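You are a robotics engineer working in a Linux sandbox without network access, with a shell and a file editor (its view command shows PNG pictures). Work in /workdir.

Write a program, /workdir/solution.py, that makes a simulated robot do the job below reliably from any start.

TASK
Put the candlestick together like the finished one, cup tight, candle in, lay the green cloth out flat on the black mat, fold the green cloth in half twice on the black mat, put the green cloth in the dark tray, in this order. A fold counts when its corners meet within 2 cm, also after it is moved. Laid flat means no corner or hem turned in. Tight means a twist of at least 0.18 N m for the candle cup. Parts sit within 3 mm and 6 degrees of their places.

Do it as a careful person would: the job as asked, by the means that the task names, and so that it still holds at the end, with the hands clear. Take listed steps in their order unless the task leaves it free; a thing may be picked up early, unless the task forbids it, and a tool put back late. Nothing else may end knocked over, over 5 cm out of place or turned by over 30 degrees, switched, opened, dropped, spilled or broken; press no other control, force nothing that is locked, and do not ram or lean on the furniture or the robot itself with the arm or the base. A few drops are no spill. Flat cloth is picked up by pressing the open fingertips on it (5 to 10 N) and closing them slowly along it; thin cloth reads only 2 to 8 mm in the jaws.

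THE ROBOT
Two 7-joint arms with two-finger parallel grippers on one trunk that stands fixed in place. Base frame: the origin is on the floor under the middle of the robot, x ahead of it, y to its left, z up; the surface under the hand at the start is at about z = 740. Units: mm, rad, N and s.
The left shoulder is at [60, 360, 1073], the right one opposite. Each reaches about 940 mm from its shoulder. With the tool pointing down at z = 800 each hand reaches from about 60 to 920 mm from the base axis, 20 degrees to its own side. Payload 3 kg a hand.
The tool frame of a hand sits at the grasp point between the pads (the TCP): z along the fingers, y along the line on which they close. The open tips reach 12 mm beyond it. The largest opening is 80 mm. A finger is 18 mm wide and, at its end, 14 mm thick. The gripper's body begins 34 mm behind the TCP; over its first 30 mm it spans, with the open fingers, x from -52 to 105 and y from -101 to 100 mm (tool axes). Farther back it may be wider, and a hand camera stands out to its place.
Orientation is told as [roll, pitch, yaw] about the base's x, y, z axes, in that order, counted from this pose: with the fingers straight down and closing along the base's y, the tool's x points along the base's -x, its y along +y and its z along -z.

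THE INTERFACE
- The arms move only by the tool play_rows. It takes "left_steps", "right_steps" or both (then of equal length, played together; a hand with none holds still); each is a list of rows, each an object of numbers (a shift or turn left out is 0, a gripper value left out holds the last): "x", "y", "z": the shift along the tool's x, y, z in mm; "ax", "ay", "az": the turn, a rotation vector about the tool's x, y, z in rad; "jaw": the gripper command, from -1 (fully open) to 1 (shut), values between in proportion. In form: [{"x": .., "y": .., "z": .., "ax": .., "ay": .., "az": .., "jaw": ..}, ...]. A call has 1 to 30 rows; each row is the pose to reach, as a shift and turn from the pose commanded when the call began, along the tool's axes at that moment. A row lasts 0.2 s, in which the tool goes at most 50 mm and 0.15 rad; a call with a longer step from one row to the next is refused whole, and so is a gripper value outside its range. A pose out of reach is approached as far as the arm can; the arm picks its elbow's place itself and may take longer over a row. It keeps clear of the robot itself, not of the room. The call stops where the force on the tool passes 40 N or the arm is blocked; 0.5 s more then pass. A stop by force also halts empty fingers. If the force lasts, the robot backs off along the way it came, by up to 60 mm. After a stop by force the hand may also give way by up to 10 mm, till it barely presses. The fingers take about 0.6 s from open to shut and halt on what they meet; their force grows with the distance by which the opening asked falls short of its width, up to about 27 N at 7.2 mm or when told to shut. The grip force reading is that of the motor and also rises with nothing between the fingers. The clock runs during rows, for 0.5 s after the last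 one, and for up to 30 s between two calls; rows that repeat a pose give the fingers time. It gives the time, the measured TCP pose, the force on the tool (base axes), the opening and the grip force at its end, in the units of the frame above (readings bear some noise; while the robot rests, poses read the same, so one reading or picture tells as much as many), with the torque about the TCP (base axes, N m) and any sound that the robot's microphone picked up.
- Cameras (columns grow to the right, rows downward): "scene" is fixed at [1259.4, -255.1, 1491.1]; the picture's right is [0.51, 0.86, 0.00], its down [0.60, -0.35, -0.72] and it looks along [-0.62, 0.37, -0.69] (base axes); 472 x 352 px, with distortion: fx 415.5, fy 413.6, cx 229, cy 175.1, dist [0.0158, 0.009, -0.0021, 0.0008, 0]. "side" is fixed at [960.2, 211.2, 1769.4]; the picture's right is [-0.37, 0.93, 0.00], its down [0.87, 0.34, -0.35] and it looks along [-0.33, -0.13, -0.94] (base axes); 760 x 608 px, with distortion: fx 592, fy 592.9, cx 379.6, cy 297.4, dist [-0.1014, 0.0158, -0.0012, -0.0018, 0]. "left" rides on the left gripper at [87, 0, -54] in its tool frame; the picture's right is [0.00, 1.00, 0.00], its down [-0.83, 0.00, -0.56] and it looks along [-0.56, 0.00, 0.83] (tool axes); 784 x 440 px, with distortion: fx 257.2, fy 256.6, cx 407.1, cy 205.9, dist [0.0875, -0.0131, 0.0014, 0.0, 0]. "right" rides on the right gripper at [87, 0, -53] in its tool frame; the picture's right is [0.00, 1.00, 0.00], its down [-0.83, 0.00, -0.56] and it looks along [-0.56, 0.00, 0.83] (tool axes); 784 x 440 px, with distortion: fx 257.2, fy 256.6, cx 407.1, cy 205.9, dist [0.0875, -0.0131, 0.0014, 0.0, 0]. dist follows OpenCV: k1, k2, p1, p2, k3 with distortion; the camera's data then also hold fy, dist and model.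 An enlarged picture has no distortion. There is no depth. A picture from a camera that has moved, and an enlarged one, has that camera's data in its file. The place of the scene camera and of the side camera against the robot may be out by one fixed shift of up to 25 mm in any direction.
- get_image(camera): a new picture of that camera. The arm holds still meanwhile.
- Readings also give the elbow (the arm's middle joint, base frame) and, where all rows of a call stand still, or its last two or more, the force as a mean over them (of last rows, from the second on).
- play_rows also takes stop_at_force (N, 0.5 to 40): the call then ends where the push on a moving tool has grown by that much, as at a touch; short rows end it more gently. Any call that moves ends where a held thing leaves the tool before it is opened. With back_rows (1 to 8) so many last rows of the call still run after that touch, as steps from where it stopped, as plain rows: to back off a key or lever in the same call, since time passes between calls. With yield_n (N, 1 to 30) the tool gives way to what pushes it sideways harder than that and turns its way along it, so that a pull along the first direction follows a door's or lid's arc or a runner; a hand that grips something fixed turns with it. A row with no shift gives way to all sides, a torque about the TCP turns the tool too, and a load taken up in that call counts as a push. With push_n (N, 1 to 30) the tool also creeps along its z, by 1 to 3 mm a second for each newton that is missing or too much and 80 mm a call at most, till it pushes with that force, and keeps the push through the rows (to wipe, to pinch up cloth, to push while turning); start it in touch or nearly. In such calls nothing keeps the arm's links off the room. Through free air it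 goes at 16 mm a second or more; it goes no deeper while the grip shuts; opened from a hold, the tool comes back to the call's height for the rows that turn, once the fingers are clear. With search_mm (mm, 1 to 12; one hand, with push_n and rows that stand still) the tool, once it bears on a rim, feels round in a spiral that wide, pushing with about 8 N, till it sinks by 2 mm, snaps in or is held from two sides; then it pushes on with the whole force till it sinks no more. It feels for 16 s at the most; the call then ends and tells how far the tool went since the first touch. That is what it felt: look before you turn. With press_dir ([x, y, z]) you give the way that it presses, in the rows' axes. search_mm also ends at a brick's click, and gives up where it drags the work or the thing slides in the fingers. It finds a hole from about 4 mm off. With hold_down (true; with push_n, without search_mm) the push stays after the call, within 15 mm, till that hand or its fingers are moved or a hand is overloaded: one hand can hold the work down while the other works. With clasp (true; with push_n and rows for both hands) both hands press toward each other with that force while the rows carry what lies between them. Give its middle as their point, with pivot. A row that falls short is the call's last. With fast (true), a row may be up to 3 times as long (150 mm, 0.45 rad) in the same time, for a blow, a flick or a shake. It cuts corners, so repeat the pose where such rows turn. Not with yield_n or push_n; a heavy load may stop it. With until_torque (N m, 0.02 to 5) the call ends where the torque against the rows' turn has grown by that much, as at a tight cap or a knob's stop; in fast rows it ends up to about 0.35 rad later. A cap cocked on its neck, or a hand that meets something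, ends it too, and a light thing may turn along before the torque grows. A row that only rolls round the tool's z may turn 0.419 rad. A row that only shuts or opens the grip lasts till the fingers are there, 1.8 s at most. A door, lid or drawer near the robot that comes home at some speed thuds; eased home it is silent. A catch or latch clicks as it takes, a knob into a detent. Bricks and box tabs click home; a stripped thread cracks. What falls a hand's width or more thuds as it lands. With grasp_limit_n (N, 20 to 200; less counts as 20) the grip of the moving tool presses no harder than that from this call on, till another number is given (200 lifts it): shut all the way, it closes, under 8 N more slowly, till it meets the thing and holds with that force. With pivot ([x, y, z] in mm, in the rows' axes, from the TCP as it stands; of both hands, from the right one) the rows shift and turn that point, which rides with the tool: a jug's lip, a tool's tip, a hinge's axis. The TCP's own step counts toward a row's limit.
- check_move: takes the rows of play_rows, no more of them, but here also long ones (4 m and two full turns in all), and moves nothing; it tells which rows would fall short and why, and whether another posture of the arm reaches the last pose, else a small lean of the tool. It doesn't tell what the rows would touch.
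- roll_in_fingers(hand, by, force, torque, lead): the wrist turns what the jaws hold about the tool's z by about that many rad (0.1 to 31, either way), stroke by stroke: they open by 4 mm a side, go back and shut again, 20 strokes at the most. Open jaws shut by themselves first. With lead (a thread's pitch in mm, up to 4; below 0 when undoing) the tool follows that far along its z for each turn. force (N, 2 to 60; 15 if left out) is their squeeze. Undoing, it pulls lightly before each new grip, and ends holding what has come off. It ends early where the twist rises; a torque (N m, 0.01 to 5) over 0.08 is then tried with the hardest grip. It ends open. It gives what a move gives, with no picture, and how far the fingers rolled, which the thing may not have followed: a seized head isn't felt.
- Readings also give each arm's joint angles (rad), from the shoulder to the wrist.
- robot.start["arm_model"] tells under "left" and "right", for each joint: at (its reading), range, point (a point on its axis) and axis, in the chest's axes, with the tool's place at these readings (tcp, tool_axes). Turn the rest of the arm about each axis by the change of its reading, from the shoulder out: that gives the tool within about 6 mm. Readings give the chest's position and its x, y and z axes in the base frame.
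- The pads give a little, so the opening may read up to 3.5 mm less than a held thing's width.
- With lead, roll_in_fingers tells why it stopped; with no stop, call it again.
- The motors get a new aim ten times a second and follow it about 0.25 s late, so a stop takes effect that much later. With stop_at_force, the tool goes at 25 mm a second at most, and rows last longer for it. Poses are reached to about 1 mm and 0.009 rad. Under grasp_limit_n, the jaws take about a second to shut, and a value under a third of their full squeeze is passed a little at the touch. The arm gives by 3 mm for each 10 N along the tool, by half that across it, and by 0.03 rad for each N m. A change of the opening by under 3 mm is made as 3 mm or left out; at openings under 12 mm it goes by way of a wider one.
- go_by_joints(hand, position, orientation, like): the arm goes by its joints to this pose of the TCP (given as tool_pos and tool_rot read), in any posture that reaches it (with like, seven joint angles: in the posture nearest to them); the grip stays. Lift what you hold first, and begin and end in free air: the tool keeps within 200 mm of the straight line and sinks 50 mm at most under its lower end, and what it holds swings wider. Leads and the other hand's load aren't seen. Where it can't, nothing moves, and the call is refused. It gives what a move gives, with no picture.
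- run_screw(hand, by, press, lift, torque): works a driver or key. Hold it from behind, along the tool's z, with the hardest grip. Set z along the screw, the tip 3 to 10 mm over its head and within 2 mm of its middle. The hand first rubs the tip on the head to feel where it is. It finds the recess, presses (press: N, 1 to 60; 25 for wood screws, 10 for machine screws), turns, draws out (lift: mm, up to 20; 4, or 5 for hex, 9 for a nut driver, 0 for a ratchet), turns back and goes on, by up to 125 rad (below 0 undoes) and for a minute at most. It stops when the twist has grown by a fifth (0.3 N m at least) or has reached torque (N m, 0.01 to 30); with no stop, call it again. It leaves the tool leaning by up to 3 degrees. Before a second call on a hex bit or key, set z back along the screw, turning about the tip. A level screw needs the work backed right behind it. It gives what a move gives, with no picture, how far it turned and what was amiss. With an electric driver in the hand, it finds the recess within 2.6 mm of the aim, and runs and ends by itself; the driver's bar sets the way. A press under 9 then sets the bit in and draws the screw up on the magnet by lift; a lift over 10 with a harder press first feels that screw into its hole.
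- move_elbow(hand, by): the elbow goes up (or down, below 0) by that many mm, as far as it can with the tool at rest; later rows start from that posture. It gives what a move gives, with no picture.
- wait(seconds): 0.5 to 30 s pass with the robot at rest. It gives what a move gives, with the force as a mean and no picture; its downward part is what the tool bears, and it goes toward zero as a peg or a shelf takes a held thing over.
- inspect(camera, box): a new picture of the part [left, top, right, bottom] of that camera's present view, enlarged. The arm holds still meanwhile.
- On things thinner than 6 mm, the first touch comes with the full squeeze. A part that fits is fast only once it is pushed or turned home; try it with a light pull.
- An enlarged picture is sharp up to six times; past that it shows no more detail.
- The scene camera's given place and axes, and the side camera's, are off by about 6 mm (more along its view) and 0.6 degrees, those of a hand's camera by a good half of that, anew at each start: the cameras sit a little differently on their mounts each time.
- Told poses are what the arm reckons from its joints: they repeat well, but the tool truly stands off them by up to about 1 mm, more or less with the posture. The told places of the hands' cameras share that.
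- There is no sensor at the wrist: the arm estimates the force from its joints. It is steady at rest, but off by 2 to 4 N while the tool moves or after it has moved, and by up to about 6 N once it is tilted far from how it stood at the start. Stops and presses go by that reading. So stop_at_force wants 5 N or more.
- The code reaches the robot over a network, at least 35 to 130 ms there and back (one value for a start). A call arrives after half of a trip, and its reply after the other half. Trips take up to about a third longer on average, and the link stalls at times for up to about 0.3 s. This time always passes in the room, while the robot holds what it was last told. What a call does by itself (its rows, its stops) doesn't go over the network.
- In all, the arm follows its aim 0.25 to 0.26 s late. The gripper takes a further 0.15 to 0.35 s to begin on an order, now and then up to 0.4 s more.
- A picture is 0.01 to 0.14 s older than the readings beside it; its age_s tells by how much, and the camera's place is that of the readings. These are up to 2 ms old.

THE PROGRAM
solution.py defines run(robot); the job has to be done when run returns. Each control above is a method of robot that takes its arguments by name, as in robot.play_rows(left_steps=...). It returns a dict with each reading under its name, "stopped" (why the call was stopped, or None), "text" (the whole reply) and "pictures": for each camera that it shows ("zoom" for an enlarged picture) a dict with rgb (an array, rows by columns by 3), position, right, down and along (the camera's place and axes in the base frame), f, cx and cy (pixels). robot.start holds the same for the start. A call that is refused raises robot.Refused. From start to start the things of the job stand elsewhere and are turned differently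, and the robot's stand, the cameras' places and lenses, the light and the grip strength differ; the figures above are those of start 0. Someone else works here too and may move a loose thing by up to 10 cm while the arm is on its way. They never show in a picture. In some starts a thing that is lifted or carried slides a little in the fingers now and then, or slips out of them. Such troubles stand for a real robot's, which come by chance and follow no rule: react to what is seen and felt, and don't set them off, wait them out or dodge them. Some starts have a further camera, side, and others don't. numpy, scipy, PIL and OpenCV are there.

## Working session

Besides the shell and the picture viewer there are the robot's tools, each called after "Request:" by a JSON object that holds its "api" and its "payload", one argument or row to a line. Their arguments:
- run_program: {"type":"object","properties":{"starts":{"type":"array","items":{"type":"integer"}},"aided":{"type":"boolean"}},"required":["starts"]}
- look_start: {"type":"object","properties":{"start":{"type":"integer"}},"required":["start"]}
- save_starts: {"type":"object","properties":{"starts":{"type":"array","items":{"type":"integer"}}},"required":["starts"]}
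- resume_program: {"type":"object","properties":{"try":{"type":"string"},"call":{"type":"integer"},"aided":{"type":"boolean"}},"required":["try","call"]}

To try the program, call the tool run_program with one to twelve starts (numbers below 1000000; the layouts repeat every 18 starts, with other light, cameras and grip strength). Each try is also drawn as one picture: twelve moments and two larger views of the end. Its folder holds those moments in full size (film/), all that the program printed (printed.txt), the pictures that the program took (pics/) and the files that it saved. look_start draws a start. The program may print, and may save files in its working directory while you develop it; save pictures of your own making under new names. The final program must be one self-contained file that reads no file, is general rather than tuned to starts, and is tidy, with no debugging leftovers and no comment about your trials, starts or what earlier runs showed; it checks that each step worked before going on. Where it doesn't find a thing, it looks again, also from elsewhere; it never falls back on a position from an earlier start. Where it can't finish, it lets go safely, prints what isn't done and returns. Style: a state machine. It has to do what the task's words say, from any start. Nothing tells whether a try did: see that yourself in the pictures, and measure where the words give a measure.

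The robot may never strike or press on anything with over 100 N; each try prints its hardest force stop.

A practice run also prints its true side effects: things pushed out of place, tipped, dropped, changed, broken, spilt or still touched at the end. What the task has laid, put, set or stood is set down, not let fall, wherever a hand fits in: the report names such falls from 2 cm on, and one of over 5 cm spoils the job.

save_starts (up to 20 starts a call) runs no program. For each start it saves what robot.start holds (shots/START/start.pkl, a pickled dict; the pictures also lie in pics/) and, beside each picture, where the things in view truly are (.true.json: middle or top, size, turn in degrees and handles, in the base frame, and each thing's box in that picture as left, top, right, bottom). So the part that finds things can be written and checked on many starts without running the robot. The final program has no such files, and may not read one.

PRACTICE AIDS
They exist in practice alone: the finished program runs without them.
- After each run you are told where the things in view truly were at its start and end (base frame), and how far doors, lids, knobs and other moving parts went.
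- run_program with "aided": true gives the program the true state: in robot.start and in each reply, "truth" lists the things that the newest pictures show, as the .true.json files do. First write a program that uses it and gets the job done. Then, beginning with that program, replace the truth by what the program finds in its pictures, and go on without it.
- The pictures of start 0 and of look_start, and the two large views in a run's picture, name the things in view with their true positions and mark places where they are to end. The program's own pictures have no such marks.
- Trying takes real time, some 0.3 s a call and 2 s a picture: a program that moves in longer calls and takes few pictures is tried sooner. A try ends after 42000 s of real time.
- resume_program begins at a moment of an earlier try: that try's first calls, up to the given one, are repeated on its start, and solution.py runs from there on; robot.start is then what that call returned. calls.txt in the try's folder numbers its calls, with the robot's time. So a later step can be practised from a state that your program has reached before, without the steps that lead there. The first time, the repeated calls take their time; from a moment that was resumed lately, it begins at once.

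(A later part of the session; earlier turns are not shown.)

Request:
{"api": "run_program", "payload": {
  "starts": [48,49,50,51,52,53,54,55,56,57,58,59],
  "aided": true
}}

```text
start 48: the program ran to its end; ended at 799 s after 382 calls; force stops 0; side effects: none; picture: runs/045_start48/film.png
truly, at the start (base frame, mm): candlestick foot middle [766.0, -157.0, 810.0], turned -87.0 degrees; brass ball middle [634.0, -148.0, 753.0], turned -105.0 degrees; brass stem middle [685.0, -225.0, 765.0], turned -117.0 degrees; brass collar middle [865.0, -158.0, 748.0], turned -96.0 degrees; drip pan middle [594.0, -220.0, 748.0], turned -107.0 degrees; red candle middle [857.0, -235.0, 790.0], turned -98.0 degrees; candle cup middle [746.0, -240.0, 758.0], turned 168.0 degrees; green cloth middle [759.0, 109.0, 764.0], its own corners [[753.0, 122.0, 743.0], [726.0, 14.0, 744.0], [723.0, 123.0, 762.0], [767.0, 234.0, 743.0]], 20% lying open; black mat top [760.0, 90.0, 742.0], turned -90.0 degrees; dark tray top [755.0, 400.0, 745.0], turned -90.0 degrees; dark tray middle [755.0, 400.0, 752.0], turned -90.0 degrees; brass finial middle [655.0, -815.0, 759.0], turned 180.0 degrees; gong beam middle [686.0, -625.0, 749.0], turned -90.0 degrees
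truly, at the end (base frame, mm): candlestick foot middle [611.0, -347.0, 810.0], turned -87.0 degrees; brass ball middle [634.0, -148.0, 753.0], turned -105.0 degrees; brass stem middle [685.0, -225.0, 765.0], turned -117.0 degrees; brass collar middle [865.0, -158.0, 748.0], turned -96.0 degrees; drip pan middle [594.0, -220.0, 748.0], turned -107.0 degrees; red candle middle [857.0, -235.0, 790.0], turned -98.0 degrees; candle cup middle [746.0, -240.0, 758.0], turned 168.0 degrees; green cloth middle [645.0, 104.0, 746.0], its own corners [[585.0, 27.0, 746.0], [584.0, 24.0, 748.0], [587.0, 24.0, 754.0], [591.0, 25.0, 744.0]], 26% lying open; black mat top [760.0, 90.0, 742.0], turned -90.0 degrees; dark tray top [755.0, 400.0, 745.0], turned -90.0 degrees; mallet rest middle [700.0, -382.0, 768.0], turned -90.0 degrees; mallet rest middle [700.0, -438.0, 768.0], turned -90.0 degrees; red crest middle [772.0, -410.0, 771.0], turned -90.0 degrees; gong post middle [850.0, -382.0, 857.0], turned -90.0 degrees; gong post middle [850.0, -438.0, 857.0], turned -90.0 degrees; drilled parts block middle [775.0, -410.0, 751.0], turned -90.0 degrees
FOLD_SECOND: the hands were stopped while they carried the cloth
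Not done: fold the green cloth twice; put the green cloth in the dark tray.

start 49: the program ran to its end; ended at 819 s after 388 calls; force stops 0; side effects: none; picture: runs/045_start49/film.png
truly, at the start (base frame, mm): candlestick foot middle [804.0, -170.0, 810.0], turned -92.0 degrees; brass ball middle [669.0, -159.0, 753.0], turned -75.0 degrees; brass stem middle [671.0, -225.0, 765.0], turned -83.0 degrees; brass collar middle [891.0, -147.0, 748.0], turned -86.0 degrees; drip pan middle [581.0, -137.0, 748.0], turned -91.0 degrees; red candle middle [891.0, -212.0, 790.0], turned -107.0 degrees; candle cup middle [733.0, -297.0, 758.0], turned -171.0 degrees; green cloth middle [759.0, 109.0, 764.0], its own corners [[753.0, 122.0, 743.0], [726.0, 14.0, 744.0], [723.0, 123.0, 762.0], [767.0, 234.0, 743.0]], 20% lying open; black mat top [760.0, 90.0, 742.0], turned -90.0 degrees; dark tray top [755.0, 400.0, 745.0], turned -90.0 degrees; mallet rest middle [700.0, -382.0, 768.0], turned -90.0 degrees; mallet rest middle [700.0, -438.0, 768.0], turned -90.0 degrees; red crest middle [772.0, -410.0, 771.0], turned -90.0 degrees; gong post middle [850.0, -382.0, 857.0], turned -90.0 degrees; drilled parts block middle [775.0, -410.0, 751.0], turned -90.0 degrees; gong post middle [850.0, -438.0, 857.0], turned -90.0 degrees
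truly, at the end (base frame, mm): candlestick foot middle [613.0, -345.0, 810.0], turned -92.0 degrees; brass ball middle [669.0, -159.0, 753.0], turned -75.0 degrees; brass stem middle [671.0, -225.0, 765.0], turned -83.0 degrees; brass collar middle [891.0, -147.0, 748.0], turned -86.0 degrees; drip pan middle [581.0, -137.0, 748.0], turned -91.0 degrees; red candle middle [891.0, -212.0, 790.0], turned -107.0 degrees; candle cup middle [733.0, -297.0, 758.0], turned -171.0 degrees; green cloth middle [737.0, 87.0, 744.0], its own corners [[887.0, 234.0, 746.0], [878.0, -54.0, 743.0], [586.0, -58.0, 744.0], [599.0, 229.0, 754.0]], 97% lying open; black mat top [760.0, 90.0, 742.0], turned -90.0 degrees; dark tray top [755.0, 400.0, 745.0], turned -90.0 degrees; dark tray middle [755.0, 400.0, 752.0], turned -90.0 degrees; folded blue t-shirt middle [728.0, 657.0, 771.0], turned -89.0 degrees
SPREAD: the way down to the cloth was blocked
SPREAD: the fingers closed on nothing
Not done: lay the green cloth out flat; fold the green cloth twice; put the green cloth in the dark tray.

start 50: the program ran to its end; ended at 947 s after 470 calls; force stops 0; side effects: none; picture: runs/045_start50/film.png
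truly, at the start (base frame, mm): candlestick foot middle [772.0, -181.0, 810.0], turned -94.0 degrees; brass ball middle [666.0, -151.0, 753.0], turned -74.0 degrees; brass stem middle [707.0, -270.0, 765.0], turned -77.0 degrees; brass collar middle [910.0, -134.0, 748.0], turned -75.0 degrees; drip pan middle [627.0, -261.0, 748.0], turned -101.0 degrees; red candle middle [906.0, -226.0, 790.0], turned -92.0 degrees; candle cup middle [825.0, -272.0, 758.0], turned -173.0 degrees; green cloth middle [759.0, 109.0, 764.0], its own corners [[753.0, 122.0, 743.0], [726.0, 14.0, 744.0], [723.0, 123.0, 762.0], [767.0, 234.0, 743.0]], 20% lying open; black mat top [760.0, 90.0, 742.0], turned -90.0 degrees; dark tray top [755.0, 400.0, 745.0], turned -90.0 degrees; brass finial middle [655.0, -815.0, 759.0], turned 180.0 degrees; brass finial middle [655.0, -880.0, 759.0], turned 180.0 degrees; gong beam middle [686.0, -625.0, 749.0], turned -90.0 degrees; small mallet middle [745.0, -850.0, 764.0], turned -90.0 degrees; mallet stand middle [745.0, -850.0, 752.0], turned -90.0 degrees
truly, at the end (base frame, mm): candlestick foot middle [612.0, -346.0, 810.0], turned -95.0 degrees; brass ball middle [666.0, -151.0, 753.0], turned -74.0 degrees; brass stem middle [707.0, -270.0, 765.0], turned -77.0 degrees; brass collar middle [910.0, -134.0, 748.0], turned -75.0 degrees; drip pan middle [627.0, -261.0, 748.0], turned -101.0 degrees; red candle middle [906.0, -226.0, 790.0], turned -92.0 degrees; candle cup middle [825.0, -272.0, 758.0], turned -173.0 degrees; green cloth middle [683.0, 103.0, 746.0], its own corners [[620.0, 31.0, 745.0], [618.0, 26.0, 746.0], [620.0, 26.0, 751.0], [627.0, 28.0, 743.0]], 26% lying open; black mat top [760.0, 90.0, 742.0], turned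 -90.0 degrees; dark tray top [755.0, 400.0, 745.0], turned -90.0 degrees; mallet rest middle [700.0, -382.0, 768.0], turned -90.0 degrees; mallet rest middle [700.0, -438.0, 768.0], turned -90.0 degrees; red crest middle [772.0, -410.0, 771.0], turned -90.0 degrees; gong post middle [850.0, -382.0, 857.0], turned -90.0 degrees; gong post middle [850.0, -438.0, 857.0], turned -90.0 degrees; drilled parts block middle [775.0, -410.0, 751.0], turned -90.0 degrees
FOLD_SECOND: the hands were stopped while they carried the cloth
Not done: fold the green cloth twice; put the green cloth in the dark tray.

start 51: the program ran to its end; ended at 797 s after 381 calls; force stops 0; side effects: none; picture: runs/045_start51/film.png
truly, at the start (base frame, mm): candlestick foot middle [796.0, -171.0, 810.0], turned -78.0 degrees; brass ball middle [636.0, -135.0, 753.0], turned -56.0 degrees; brass stem middle [693.0, -192.0, 765.0], turned -71.0 degrees; brass collar middle [886.0, -150.0, 748.0], turned -88.0 degrees; drip pan middle [608.0, -246.0, 748.0], turned -84.0 degrees; red candle middle [927.0, -194.0, 790.0], turned -111.0 degrees; candle cup middle [741.0, -300.0, 758.0], turned 141.0 degrees; green cloth middle [759.0, 109.0, 764.0], its own corners [[753.0, 122.0, 743.0], [726.0, 15.0, 744.0], [723.0, 123.0, 762.0], [767.0, 234.0, 743.0]], 20% lying open; black mat top [760.0, 90.0, 742.0], turned -90.0 degrees; dark tray top [755.0, 400.0, 745.0], turned -90.0 degrees; mallet rest middle [700.0, -382.0, 768.0], turned -90.0 degrees; mallet rest middle [700.0, -438.0, 768.0], turned -90.0 degrees; dark tray middle [755.0, 400.0, 752.0], turned -90.0 degrees; red crest middle [772.0, -410.0, 771.0], turned -90.0 degrees; gong post middle [850.0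, -382.0, 857.0], turned -90.0 degrees; drilled parts block middle [775.0, -410.0, 751.0], turned -90.0 degrees
truly, at the end (base frame, mm): candlestick foot middle [612.0, -346.0, 810.0], turned -80.0 degrees; brass ball middle [636.0, -135.0, 753.0], turned -56.0 degrees; brass stem middle [693.0, -192.0, 765.0], turned -71.0 degrees; brass collar middle [886.0, -150.0, 748.0], turned -88.0 degrees; drip pan middle [608.0, -246.0, 748.0], turned -84.0 degrees; red candle middle [927.0, -194.0, 790.0], turned -111.0 degrees; candle cup middle [741.0, -300.0, 758.0], turned 141.0 degrees; green cloth middle [769.0, 83.0, 745.0], its own corners [[914.0, 209.0, 765.0], [665.0, 195.0, 762.0], [621.0, -61.0, 743.0], [908.0, -54.0, 759.0]], 94% lying open; black mat top [760.0, 90.0, 742.0], turned -90.0 degrees; dark tray top [755.0, 400.0, 745.0], turned -90.0 degrees; dark tray middle [755.0, 400.0, 752.0], turned -90.0 degrees; folded blue t-shirt middle [728.0, 657.0, 771.0], turned -89.0 degrees; folded blue t-shirt middle [726.0, 660.0, 750.0], turned -91.0 degrees
Not done: lay the green cloth out flat; fold the green cloth twice; put the green cloth in the dark tray.

start 52: the program ran to its end; ended at 609 s after 307 calls; force stops 0; side effects: none; picture: runs/045_start52/film.png
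truly, at the start (base frame, mm): candlestick foot middle [798.0, -160.0, 810.0], turned -90.0 degrees; brass ball middle [655.0, -146.0, 753.0], turned -67.0 degrees; brass stem middle [701.0, -207.0, 765.0], turned -129.0 degrees; brass collar middle [894.0, -153.0, 748.0], turned -80.0 degrees; drip pan middle [622.0, -227.0, 748.0], turned -75.0 degrees; red candle middle [847.0, -261.0, 790.0], turned -97.0 degrees; candle cup middle [765.0, -287.0, 758.0], turned 163.0 degrees; green cloth middle [759.0, 109.0, 764.0], its own corners [[753.0, 122.0, 743.0], [726.0, 15.0, 744.0], [723.0, 123.0, 762.0], [767.0, 234.0, 743.0]], 20% lying open; black mat top [760.0, 90.0, 742.0], turned -90.0 degrees; dark tray top [755.0, 400.0, 745.0], turned -90.0 degrees; mallet rest middle [700.0, -382.0, 768.0], turned -90.0 degrees; gong post middle [850.0, -382.0, 857.0], turned -90.0 degrees; dark tray middle [755.0, 400.0, 752.0], turned -90.0 degrees; mallet rest middle [700.0, -438.0, 768.0], turned -90.0 degrees; gong post middle [850.0, -438.0, 857.0], turned -90.0 degrees; red crest middle [772.0, -410.0, 771.0], turned -90.0 degrees
truly, at the end (base frame, mm): candlestick foot middle [612.0, -345.0, 810.0], turned -89.0 degrees; brass ball middle [655.0, -146.0, 753.0], turned -67.0 degrees; brass stem middle [701.0, -207.0, 765.0], turned -129.0 degrees; brass collar middle [894.0, -153.0, 748.0], turned -80.0 degrees; drip pan middle [622.0, -227.0, 748.0], turned -75.0 degrees; red candle middle [847.0, -261.0, 790.0], turned -97.0 degrees; candle cup middle [765.0, -287.0, 758.0], turned 163.0 degrees; green cloth middle [758.0, 405.0, 749.0], its own corners [[701.0, 327.0, 749.0], [708.0, 322.0, 748.0], [702.0, 326.0, 758.0], [699.0, 325.0, 757.0]], 26%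 lying open; black mat top [760.0, 90.0, 742.0], turned -90.0 degrees; dark tray top [755.0, 400.0, 745.0], turned -90.0 degrees; dark tray middle [755.0, 400.0, 752.0], turned -90.0 degrees; mallet rest middle [700.0, -382.0, 768.0], turned -90.0 degrees; mallet rest middle [700.0, -438.0, 768.0], turned -90.0 degrees; folded blue t-shirt middle [728.0, 657.0, 771.0], turned -89.0 degrees; red crest middle [772.0, -410.0, 771.0], turned -90.0 degrees; gong post middle [850.0, -382.0, 857.0], turned -90.0 degrees
SPREAD: the fingers closed on nothing

start 53: the program ran to its end; ended at 803 s after 386 calls; force stops 0; side effects: none; picture: runs/045_start53/film.png
truly, at the start (base frame, mm): candlestick foot middle [754.0, -175.0, 810.0], turned -92.0 degrees; brass ball middle [647.0, -148.0, 753.0], turned -115.0 degrees; brass stem middle [739.0, -258.0, 765.0], turned -55.0 degrees; brass collar middle [915.0, -144.0, 748.0], turned -90.0 degrees; drip pan middle [646.0, -239.0, 748.0], turned -66.0 degrees; red candle middle [804.0, -272.0, 790.0], turned -94.0 degrees; candle cup middle [722.0, -312.0, 758.0], turned -148.0 degrees; green cloth middle [759.0, 109.0, 764.0], its own corners [[753.0, 122.0, 743.0], [726.0, 14.0, 744.0], [723.0, 123.0, 762.0], [767.0, 234.0, 743.0]], 20% lying open; black mat top [760.0, 90.0, 742.0], turned -90.0 degrees; dark tray top [755.0, 400.0, 745.0], turned -90.0 degrees; mallet rest middle [700.0, -382.0, 768.0], turned -90.0 degrees; mallet rest middle [700.0, -438.0, 768.0], turned -90.0 degrees; red crest middle [772.0, -410.0, 771.0], turned -90.0 degrees; gong post middle [850.0, -382.0, 857.0], turned -90.0 degrees; drilled parts block middle [775.0, -410.0, 751.0], turned -90.0 degrees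; gong post middle [850.0, -438.0, 857.0], turned -90.0 degrees
truly, at the end (base frame, mm): candlestick foot middle [817.0, -177.0, 810.0], turned -92.0 degrees; brass ball middle [647.0, -148.0, 753.0], turned -115.0 degrees; brass stem middle [739.0, -258.0, 765.0], turned -55.0 degrees; brass collar middle [915.0, -144.0, 748.0], turned -90.0 degrees; drip pan middle [646.0, -239.0, 748.0], turned -66.0 degrees; red candle middle [804.0, -272.0, 790.0], turned -94.0 degrees; candle cup middle [722.0, -312.0, 758.0], turned -148.0 degrees; green cloth middle [767.0, 396.0, 749.0], its own corners [[729.0, 306.0, 746.0], [726.0, 304.0, 748.0], [717.0, 311.0, 748.0], [721.0, 313.0, 751.0]], 27% lying open; black mat top [760.0, 90.0, 742.0], turned -90.0 degrees; dark tray top [755.0, 400.0, 745.0], turned -90.0 degrees; dark tray middle [755.0, 400.0, 752.0], turned -90.0 degrees; mallet rest middle [700.0, -382.0, 768.0], turned -90.0 degrees; mallet rest middle [700.0, -438.0, 768.0], turned -90.0 degrees; folded blue t-shirt middle [728.0, 657.0, 771.0], turned -89.0 degrees; red crest middle [772.0, -410.0, 771.0], turned -90.0 degrees; gong post middle [850.0, -382.0, 857.0], turned -90.0 degrees
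Not done: put the green cloth in the dark tray.

start 54: the program ran to its end; ended at 844 s after 390 calls; force stops 0; side effects: none; picture: runs/045_start54/film.png
truly, at the start (base frame, mm): candlestick foot middle [787.0, -171.0, 810.0], turned -88.0 degrees; brass ball middle [637.0, -139.0, 753.0], turned -65.0 degrees; brass stem middle [710.0, -231.0, 765.0], turned -103.0 degrees; brass collar middle [877.0, -162.0, 748.0], turned -92.0 degrees; drip pan middle [631.0, -229.0, 748.0], turned -99.0 degrees; red candle middle [869.0, -249.0, 790.0], turned -60.0 degrees; candle cup middle [701.0, -284.0, 758.0], turned 167.0 degrees; green cloth middle [759.0, 109.0, 764.0], its own corners [[753.0, 122.0, 743.0], [726.0, 15.0, 744.0], [723.0, 123.0, 762.0], [767.0, 234.0, 743.0]], 20% lying open; black mat top [760.0, 90.0, 742.0], turned -90.0 degrees; dark tray top [755.0, 400.0, 745.0], turned -90.0 degrees; brass finial middle [655.0, -815.0, 759.0], turned 180.0 degrees; brass finial middle [655.0, -880.0, 759.0], turned 180.0 degrees; gong beam middle [686.0, -625.0, 749.0], turned -90.0 degrees; dark tray middle [755.0, 400.0, 752.0], turned -90.0 degrees; small mallet middle [745.0, -850.0, 764.0], turned -90.0 degrees; mallet stand middle [745.0, -850.0, 752.0], turned -90.0 degrees
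truly, at the end (base frame, mm): candlestick foot middle [611.0, -346.0, 810.0], turned -88.0 degrees; brass ball middle [637.0, -139.0, 753.0], turned -65.0 degrees; brass stem middle [710.0, -231.0, 765.0], turned -103.0 degrees; brass collar middle [877.0, -162.0, 748.0], turned -92.0 degrees; drip pan middle [631.0, -229.0, 748.0], turned -99.0 degrees; red candle middle [869.0, -249.0, 790.0], turned -60.0 degrees; candle cup middle [701.0, -284.0, 758.0], turned 167.0 degrees; green cloth middle [776.0, 98.0, 744.0], its own corners [[921.0, 241.0, 743.0], [645.0, 228.0, 757.0], [630.0, -51.0, 748.0], [919.0, -44.0, 743.0]], 95% lying open; black mat top [760.0, 90.0, 742.0], turned -90.0 degrees; dark tray top [755.0, 400.0, 745.0], turned -90.0 degrees; dark tray middle [755.0, 400.0, 752.0], turned -90.0 degrees; folded blue t-shirt middle [728.0, 657.0, 771.0], turned -89.0 degrees
FOLD_SECOND: the hands were stopped while they carried the cloth
Not done: lay the green cloth out flat; fold the green cloth twice; put the green cloth in the dark tray.

start 55: the program ran to its end; ended at 765 s after 364 calls; force stops 0; side effects: none; picture: runs/045_start55/film.png
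truly, at the start (base frame, mm): candlestick foot middle [778.0, -172.0, 810.0], turned -103.0 degrees; brass ball middle [650.0, -143.0, 753.0], turned -101.0 degrees; brass stem middle [687.0, -214.0, 765.0], turned -78.0 degrees; brass collar middle [905.0, -156.0, 748.0], turned -72.0 degrees; drip pan middle [618.0, -211.0, 748.0], turned -103.0 degrees; red candle middle [770.0, -260.0, 790.0], turned -84.0 degrees; candle cup middle [784.0, -311.0, 758.0], turned -156.0 degrees; green cloth middle [759.0, 109.0, 764.0], its own corners [[753.0, 122.0, 743.0], [726.0, 15.0, 744.0], [723.0, 123.0, 762.0], [767.0, 234.0, 743.0]], 20% lying open; black mat top [760.0, 90.0, 742.0], turned -90.0 degrees; dark tray top [755.0, 400.0, 745.0], turned -90.0 degrees; mallet rest middle [700.0, -382.0, 768.0], turned -90.0 degrees; dark tray middle [755.0, 400.0, 752.0], turned -90.0 degrees; mallet rest middle [700.0, -438.0, 768.0], turned -90.0 degrees; gong post middle [850.0, -382.0, 857.0], turned -90.0 degrees; red crest middle [772.0, -410.0, 771.0], turned -90.0 degrees
truly, at the end (base frame, mm): candlestick foot middle [612.0, -344.0, 810.0], turned -102.0 degrees; brass ball middle [650.0, -143.0, 753.0], turned -101.0 degrees; brass stem middle [687.0, -214.0, 765.0], turned -78.0 degrees; brass collar middle [905.0, -156.0, 748.0], turned -72.0 degrees; drip pan middle [618.0, -211.0, 748.0], turned -103.0 degrees; red candle middle [770.0, -260.0, 790.0], turned -84.0 degrees; candle cup middle [784.0, -311.0, 758.0], turned -156.0 degrees; green cloth middle [761.0, 395.0, 749.0], its own corners [[703.0, 312.0, 753.0], [712.0, 308.0, 746.0], [715.0, 307.0, 746.0], [712.0, 315.0, 758.0]], 27% lying open; black mat top [760.0, 90.0, 742.0], turned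 -90.0 degrees; dark tray top [755.0, 400.0, 745.0], turned -90.0 degrees; dark tray middle [755.0, 400.0, 752.0], turned -90.0 degrees; mallet rest middle [700.0, -382.0, 768.0], turned -90.0 degrees; mallet rest middle [700.0, -438.0, 768.0], turned -90.0 degrees; folded blue t-shirt middle [728.0, 657.0, 771.0], turned -89.0 degrees; red crest middle [772.0, -410.0, 771.0], turned -90.0 degrees; gong post middle [850.0, -382.0, 857.0], turned -90.0 degrees

start 56: the program ran to its end; ended at 760 s after 359 calls; force stops 0; side effects: none; picture: runs/045_start56/film.png
truly, at the start (base frame, mm): candlestick foot middle [761.0, -153.0, 810.0], turned -91.0 degrees; brass ball middle [630.0, -135.0, 753.0], turned -76.0 degrees; brass stem middle [751.0, -245.0, 765.0], turned -60.0 degrees; brass collar middle [903.0, -138.0, 748.0], turned -90.0 degrees; drip pan middle [645.0, -265.0, 748.0], turned -109.0 degrees; red candle middle [841.0, -257.0, 790.0], turned -95.0 degrees; candle cup middle [920.0, -277.0, 758.0], turned -178.0 degrees; green cloth middle [759.0, 109.0, 764.0], its own corners [[753.0, 122.0, 743.0], [726.0, 14.0, 744.0], [723.0, 123.0, 762.0], [767.0, 234.0, 743.0]], 20% lying open; black mat top [760.0, 90.0, 742.0], turned -90.0 degrees; dark tray top [755.0, 400.0, 745.0], turned -90.0 degrees; dark tray middle [755.0, 400.0, 752.0], turned -90.0 degrees; mallet rest middle [700.0, -382.0, 768.0], turned -90.0 degrees; gong post middle [850.0, -382.0, 857.0], turned -90.0 degrees; mallet rest middle [700.0, -438.0, 768.0], turned -90.0 degrees; red crest middle [772.0, -410.0, 771.0], turned -90.0 degrees; gong post middle [850.0, -438.0, 857.0], turned -90.0 degrees
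truly, at the end (base frame, mm): candlestick foot middle [611.0, -346.0, 810.0], turned -91.0 degrees; brass ball middle [630.0, -135.0, 753.0], turned -76.0 degrees; brass stem middle [751.0, -245.0, 765.0], turned -60.0 degrees; brass collar middle [903.0, -138.0, 748.0], turned -90.0 degrees; drip pan middle [645.0, -265.0, 748.0], turned -109.0 degrees; red candle middle [841.0, -257.0, 790.0], turned -95.0 degrees; candle cup middle [920.0, -277.0, 758.0], turned -178.0 degrees; green cloth middle [761.0, 401.0, 749.0], its own corners [[694.0, 330.0, 746.0], [701.0, 332.0, 764.0], [721.0, 311.0, 749.0], [714.0, 313.0, 756.0]], 27% lying open; black mat top [760.0, 90.0, 742.0], turned -90.0 degrees; dark tray top [755.0, 400.0, 745.0], turned -90.0 degrees; dark tray middle [755.0, 400.0, 752.0], turned -90.0 degrees; mallet rest middle [700.0, -382.0, 768.0], turned -90.0 degrees; mallet rest middle [700.0, -438.0, 768.0], turned -90.0 degrees; folded blue t-shirt middle [728.0, 657.0, 771.0], turned -89.0 degrees; red crest middle [772.0, -410.0, 771.0], turned -90.0 degrees; gong post middle [850.0, -382.0, 857.0], turned -90.0 degrees

start 57: the program ran to its end; ended at 925 s after 446 calls; force stops 0; side effects: none; picture: runs/045_start57/film.png
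truly, at the start (base frame, mm): candlestick foot middle [750.0, -54.0, 810.0], turned -89.0 degrees; brass ball middle [649.0, -52.0, 753.0], turned -109.0 degrees; brass stem middle [724.0, -203.0, 765.0], turned -60.0 degrees; brass collar middle [846.0, -50.0, 748.0], turned -106.0 degrees; drip pan middle [632.0, -159.0, 748.0], turned -112.0 degrees; red candle middle [894.0, -57.0, 790.0], turned -68.0 degrees; candle cup middle [754.0, -148.0, 758.0], turned -166.0 degrees; green cloth middle [759.0, 209.0, 764.0], its own corners [[753.0, 222.0, 743.0], [726.0, 114.0, 744.0], [723.0, 223.0, 762.0], [767.0, 334.0, 743.0]], 20% lying open; black mat top [760.0, 190.0, 742.0], turned -90.0 degrees; dark tray top [755.0, 500.0, 745.0], turned -90.0 degrees; mallet rest middle [700.0, -282.0, 768.0], turned -90.0 degrees; mallet rest middle [700.0, -338.0, 768.0], turned -90.0 degrees; red crest middle [772.0, -310.0, 771.0], turned -90.0 degrees; gong post middle [850.0, -282.0, 857.0], turned -90.0 degrees; drilled parts block middle [775.0, -310.0, 751.0], turned -90.0 degrees; gong post middle [850.0, -338.0, 857.0], turned -90.0 degrees
truly, at the end (base frame, mm): candlestick foot middle [611.0, -245.0, 810.0], turned -85.0 degrees; brass ball middle [649.0, -52.0, 753.0], turned -109.0 degrees; brass stem middle [724.0, -203.0, 765.0], turned -60.0 degrees; brass collar middle [846.0, -50.0, 748.0], turned -106.0 degrees; drip pan middle [632.0, -159.0, 748.0], turned -112.0 degrees; red candle middle [894.0, -57.0, 790.0], turned -68.0 degrees; candle cup middle [754.0, -148.0, 758.0], turned -166.0 degrees; green cloth middle [759.0, 525.0, 751.0], its own corners [[674.0, 492.0, 748.0], [695.0, 436.0, 751.0], [691.0, 443.0, 757.0], [699.0, 462.0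, 752.0]], 28% lying open; black mat top [760.0, 190.0, 742.0], turned -90.0 degrees; dark tray top [755.0, 500.0, 745.0], turned -90.0 degrees; dark tray middle [755.0, 500.0, 752.0], turned -90.0 degrees; mallet rest middle [700.0, -282.0, 768.0], turned -90.0 degrees; mallet rest middle [700.0, -338.0, 768.0], turned -90.0 degrees; folded blue t-shirt middle [728.0, 757.0, 771.0], turned -89.0 degrees; red crest middle [772.0, -310.0, 771.0], turned -90.0 degrees; gong post middle [850.0, -282.0, 857.0], turned -90.0 degrees

start 58: the program ran to its end; ended at 772 s after 368 calls; force stops 0; side effects: none; picture: runs/045_start58/film.png
truly, at the start (base frame, mm): candlestick foot middle [803.0, -174.0, 810.0], turned -93.0 degrees; brass ball middle [597.0, -133.0, 753.0], turned -108.0 degrees; brass stem middle [730.0, -309.0, 765.0], turned -113.0 degrees; brass collar middle [882.0, -124.0, 748.0], turned -80.0 degrees; drip pan middle [675.0, -161.0, 748.0], turned -59.0 degrees; red candle middle [907.0, -193.0, 790.0], turned -119.0 degrees; candle cup middle [805.0, -271.0, 758.0], turned -169.0 degrees; green cloth middle [759.0, 109.0, 764.0], its own corners [[753.0, 122.0, 743.0], [726.0, 15.0, 744.0], [723.0, 123.0, 762.0], [767.0, 234.0, 743.0]], 20% lying open; black mat top [760.0, 90.0, 742.0], turned -90.0 degrees; dark tray top [755.0, 400.0, 745.0], turned -90.0 degrees; mallet rest middle [700.0, -382.0, 768.0], turned -90.0 degrees; mallet rest middle [700.0, -438.0, 768.0], turned -90.0 degrees; dark tray middle [755.0, 400.0, 752.0], turned -90.0 degrees; gong post middle [850.0, -382.0, 857.0], turned -90.0 degrees; red crest middle [772.0, -410.0, 771.0], turned -90.0 degrees; gong post middle [850.0, -438.0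, 857.0], turned -90.0 degrees
truly, at the end (base frame, mm): candlestick foot middle [611.0, -346.0, 810.0], turned -93.0 degrees; brass ball middle [597.0, -133.0, 753.0], turned -108.0 degrees; brass stem middle [730.0, -309.0, 765.0], turned -113.0 degrees; brass collar middle [882.0, -124.0, 748.0], turned -80.0 degrees; drip pan middle [675.0, -161.0, 748.0], turned -59.0 degrees; red candle middle [907.0, -193.0, 790.0], turned -119.0 degrees; candle cup middle [805.0, -271.0, 758.0], turned -169.0 degrees; green cloth middle [850.0, 53.0, 751.0], its own corners [[888.0, 50.0, 758.0], [757.0, 39.0, 746.0], [930.0, 221.0, 754.0], [738.0, 15.0, 743.0]], 36% lying open; black mat top [760.0, 90.0, 742.0], turned -90.0 degrees; dark tray top [755.0, 400.0, 745.0], turned -90.0 degrees; dark tray middle [755.0, 400.0, 752.0], turned -90.0 degrees; folded blue t-shirt middle [728.0, 657.0, 771.0], turned -89.0 degrees; folded blue t-shirt middle [726.0, 660.0, 750.0], turned -91.0 degrees
Not done: lay the green cloth out flat; fold the green cloth twice; put the green cloth in the dark tray.

start 59: the program ran to its end; ended at 822 s after 372 calls; force stops 0; side effects: none; picture: runs/045_start59/film.png
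truly, at the start (base frame, mm): candlestick foot middle [792.0, -161.0, 810.0], turned -88.0 degrees; brass ball middle [597.0, -129.0, 753.0], turned -91.0 degrees; brass stem middle [745.0, -264.0, 765.0], turned -63.0 degrees; brass collar middle [886.0, -165.0, 748.0], turned -97.0 degrees; drip pan middle [641.0, -238.0, 748.0], turned -123.0 degrees; red candle middle [935.0, -218.0, 790.0], turned -104.0 degrees; candle cup middle [819.0, -266.0, 758.0], turned -153.0 degrees; green cloth middle [759.0, 109.0, 764.0], its own corners [[753.0, 122.0, 743.0], [726.0, 15.0, 744.0], [723.0, 123.0, 762.0], [767.0, 234.0, 743.0]], 20% lying open; black mat top [760.0, 90.0, 742.0], turned -90.0 degrees; dark tray top [755.0, 400.0, 745.0], turned -90.0 degrees; mallet rest middle [700.0, -382.0, 768.0], turned -90.0 degrees; mallet rest middle [700.0, -438.0, 768.0], turned -90.0 degrees; red crest middle [772.0, -410.0, 771.0], turned -90.0 degrees; gong post middle [850.0, -382.0, 857.0], turned -90.0 degrees; dark tray middle [755.0, 400.0, 752.0], turned -90.0 degrees; drilled parts block middle [775.0, -410.0, 751.0], turned -90.0 degrees
truly, at the end (base frame, mm): candlestick foot middle [612.0, -345.0, 810.0], turned -85.0 degrees; brass ball middle [597.0, -129.0, 753.0], turned -91.0 degrees; brass stem middle [745.0, -264.0, 765.0], turned -63.0 degrees; brass collar middle [886.0, -165.0, 748.0], turned -97.0 degrees; drip pan middle [641.0, -238.0, 748.0], turned -123.0 degrees; red candle middle [935.0, -218.0, 790.0], turned -104.0 degrees; candle cup middle [819.0, -266.0, 758.0], turned -153.0 degrees; green cloth middle [751.0, 76.0, 745.0], its own corners [[621.0, 215.0, 743.0], [614.0, -65.0, 761.0], [895.0, -63.0, 756.0], [885.0, 226.0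, 755.0]], 95% lying open; black mat top [760.0, 90.0, 742.0], turned -90.0 degrees; dark tray top [755.0, 400.0, 745.0], turned -90.0 degrees; dark tray middle [755.0, 400.0, 752.0], turned -90.0 degrees; folded blue t-shirt middle [728.0, 657.0, 771.0], turned -89.0 degrees; folded blue t-shirt middle [726.0, 660.0, 750.0], turned -91.0 degrees
FOLD_SECOND: the cloth slipped out of the fingers
Not done: lay the green cloth out flat; fold the green cloth twice; put the green cloth in the dark tray.
```

```bash
cd /workdir; python tools/meas.py 045; grep -h "^V\|shut" runs/045_start*/log.txt | cut -c1-60 | head -0; for k in 48 50 54; do echo == $k; grep -B4 "SETBACK fold_second" runs/045_start$k/log.txt | cut -c1-520; done
```

```text
48 20 tr30 aw37 aw45 to43 aw40 tr29 aw55 to94(m24 s266) sm97(m15 s265) aw96(m14 s287) sm97(m15 s285) to95(m26 s268) sm95(m25 s266) aw99(m14 s281) sm99(m15 s281) [F1 m4 4,4] !fold_s:were [se m147 7,7]
49 20 tr31 to45 aw47 tr39 !spread:down se39 aw68 aw77 tr25 tr26 aw46 tr35 tr33 to36 aw41 !spread:close se41 aw45 aw53 to95(m21 s279) sm97(m13 s287)
50 20 tr30 to41 aw70 to97(m13 s280) aw97(m27 s264) sm98(m6 s286) [F1 m11 18,16] <F2 m30 D56/56> <st m33 D64/64>
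     un32 aw65 aw82 to96(m17 s280) sm97(m14 s280) aw99(m5 s286) to97(m18 s267) sm98(m18 s268) aw98(m13 s278) sm99(m6 s286) [F1 m7 11,3] !fold_s:were [se m148 5,8]
51 20 tr36 to65 aw85 aw95(m12 s280) sm95(m11 s282) [F1 m12 14,9] <F2 m16 D24/24> <st m17 D26/26>
     un31 aw36 tr30 aw33 aw53 tr38 to92(m24 s241) sm93(m27 s243) aw94(m34 s249)
52 20 tr33 to45 aw56 !spread:close se57 aw55 to94(m28 s257) sm97(m37 s252) aw98(m35 s254) aw98(m17 s279) sm98(m10 s281) [F1 m6 9,8] <F2 m5 D9/13> <st m5 D9/13>
53 20 tr35 to50 aw64 to95(m18 s279) sm99(m6 s287) [F1 m8 7,10] <F2 m7 D21/21> <st m17 D22/22>
     un17 tr32 aw46 aw57 aw96(m20 s279) sm97(m10 s284) [F1 m6 3,7] <F2 m9 D13/13> <st m11 D13/13>
54 20 tr35 to43 aw63 to93(m30 s270) sm96(m15 s273) aw96(m10 s270) sm97(m6 s281) [F1 m6 8,13] !fold_s:were [se m153 11,3]
     un21 tr24 tr41 to73 aw68 aw88 aw91(m51 s208) to93(m16 s265) sm95(m16 s277)
55 20 tr29 aw52 aw65 to96(m13 s281) sm96(m10 s282) [F1 m6 21,13] <F2 m29 D30/30> <st m28 D34/34>
     un27 tr38 aw49 aw95(m10 s283) sm96(m9 s282) [F1 m10 5,6] <F2 m7 D13/14> <st m6 D13/15>
56 20 tr29 to51 aw99(m6 s287) [F1 m5 9,4] <F2 m5 D11/12> <st m7 D9/9>
     un24 tr36 aw59 aw80 to97(m12 s279) aw96(m9 s280) sm96(m8 s283) [F1 m6 2,15] <F2 m22 D33/33> <st m26 D33/33>
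57 20 tr37 to43 aw45 to95(m22 s275) sm97(m21 s288) aw86 to83 aw95(m19 s276) sm96(m15 s281) to95(m18 s281) sm96(m19 s282) aw87 to94(m24 s268) sm93(m18 s265) aw95(m20 s280) to95(m10 s284) sm96(m9 s285) [F1 m16 26,20] <F2 m20 D59/59> <st m22 D60/60>
58 20 tr30 aw59 aw44 tr36 aw58 to94(m17 s257) sm95(m17 s260) aw98(m5 s288) [F1 m7 8,14] <F2 m7 D13/21> <st m8 D13/22>
     un19 tr31 tr38 aw43 tr32 aw36
59 20 tr28 aw51 to97(m12 s285) aw96(m7 s285) [F1 m11 21,5] !fold_s:slipp [se m157 51,29]
     un27 tr30 aw55 to82 aw96(m17 s272) sm96(m14 s274) to94(m14 s278) sm96(m14 s265) aw95(m17 s280) to94(m24 s266) sm95(m23 s265)
== 48
KEEP {"k": 12, "label": "shut 5.0 4.2", "shot": 17, "corners": [[627.0, -34.0, 743.0], [632.0, 204.0, 743.0], [632.0, 203.0, 747.0], [625.0, -33.0, 744.0]]}
  #373 play_rows {} t=776.3 rt=4147 |l n9 [754.1, 83.6, 923.2] [-0.005, -0.102, 3.129] F[-3.7, 1.2, -0.6] T[-0.07, -0.03, -0.21] w5.0 g10.1 |r n9 [647.5, 84.7, 922.0] [-0.001, -0.52, -0.011] F[4.6, -2.0, -0.3] T[0.23, 0.21, 0.18] w4.2 g39.1
  #374 play_rows {} t=781.4 rt=4206 |l n20 [499.2, 176.0, 926.3] [0.002, -0.002, -1.574] F[-0.8, -3.1, 2.5] T[-0.01, 0.04, -0.09] w5.0 g10.0 |r n20 [499.2, 69.7, 927.4] [0.003, -0.223, 1.567] F[1.9, 2.3, -0.8] T[0.42, 0.05, 0.09] w4.2 g38.7
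  #375 play_rows {} t=786.1 rt=4252 |l n19 [675.2, 175.6, 783.4] [-0.003, 0.0, -1.569] F[-1.2, -2.8, 1.6] T[-0.02, -0.2, -0.15] w5.0 g9.7 |r n19 [686.4, 69.5, 782.6] [0.005, -0.223, 1.569] F[-0.8, 3.1, -1.6] T[-0.02, -0.13, -0.03] w4.2 g39.2 >> left hand out of reach, approached as far as the arm can: row 16 (row 16: the arm would meet the other arm; short by 12.0 mm and 0.0 rad)
SETBACK fold_second the hands were stopped while they carried the cloth 
== 50
KEEP {"k": 23, "label": "shut 3.2 4.3", "shot": 21, "corners": [[628.0, -35.0, 743.0], [632.0, 203.0, 743.0], [631.0, 202.0, 747.0], [624.0, -29.0, 752.0]]}
  #461 play_rows {} t=925.7 rt=4933 |l n8 [754.1, 82.0, 921.7] [0.0, -0.103, 3.124] F[-3.4, 0.2, -1.2] T[0.15, -0.4, 0.07] w3.2 g30.9 |r n8 [648.2, 84.6, 922.0] [-0.003, -0.517, -0.014] F[0.9, 0.4, -1.0] T[0.0, -0.18, -0.16] w4.3 g32.0
  #462 play_rows {} t=930.8 rt=4985 |l n20 [498.5, 175.7, 926.8] [0.0, 0.003, -1.569] F[-0.8, 0.3, -0.6] T[0.22, -0.22, 0.07] w3.0 g31.2 |r n20 [498.5, 69.9, 927.6] [-0.002, -0.217, 1.571] F[-0.1, 1.3, 0.2] T[0.09, -0.17, -0.21] w4.3 g30.5
  #463 play_rows {} t=936.6 rt=5040 |l n19 [721.8, 176.8, 777.8] [0.0, 0.003, -1.569] F[-0.8, 0.1, -0.4] T[0.17, -0.14, 0.06] w3.0 g31.2 |r n19 [725.7, 69.5, 776.7] [0.003, -0.222, 1.574] F[-1.2, 1.1, 0.2] T[0.11, -0.38, -0.15] w4.3 g30.9 >> left hand out of reach, approached as far as the arm can: row 18 (row 18: the arm would meet the other arm; short by 4.0 mm and 0.0 rad)
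SETBACK fold_second the hands were stopped while they carried the cloth 
== 54
KEEP {"k": 8, "label": "shut 5.5 4.9", "shot": 9, "corners": [[631.0, -40.0, 747.0], [627.0, 179.0, 744.0], [633.0, 195.0, 743.0], [634.0, -34.0, 743.0]]}
  #211 play_rows {} t=451.0 rt=2737 |l n8 [753.1, 84.2, 921.8] [0.0, -0.1, -3.121] F[-1.9, 1.6, -0.8] T[0.03, -0.11, 0.0] w5.5 g9.9 |r n8 [643.7, 80.4, 922.1] [0.0, -0.52, 0.017] F[0.7, -0.7, -1.3] T[0.02, 0.05, 0.03] w4.7 g10.4
  #212 play_rows {} t=456.3 rt=2814 |l n20 [498.9, 182.3, 927.1] [0.007, 0.0, -1.572] F[-0.4, 0.2, -0.2] T[-0.05, -0.04, -0.01] w5.5 g10.0 |r n20 [499.5, 72.6, 926.3] [0.004, -0.221, 1.569] F[0.6, 3.2, -1.8] T[0.06, 0.04, 0.03] w4.7 g10.0
  #213 play_rows {} t=461.6 rt=2900 |l n19 [712.2, 181.4, 778.3] [-0.002, 0.0, -1.576] F[0.8, -0.4, 0.0] T[-0.11, 0.16, 0.09] w5.7 g9.8 |r n19 [726.0, 73.1, 777.4] [0.005, -0.22, 1.569] F[0.8, 3.5, -1.5] T[-0.22, 0.14, -0.1] w4.9 g10.4 >> left hand out of reach, approached as far as the arm can: row 18 (row 18: the arm would meet the other arm; short by 14.0 mm and 0.0 rad)
SETBACK fold_second the hands were stopped while they carried the cloth 
```

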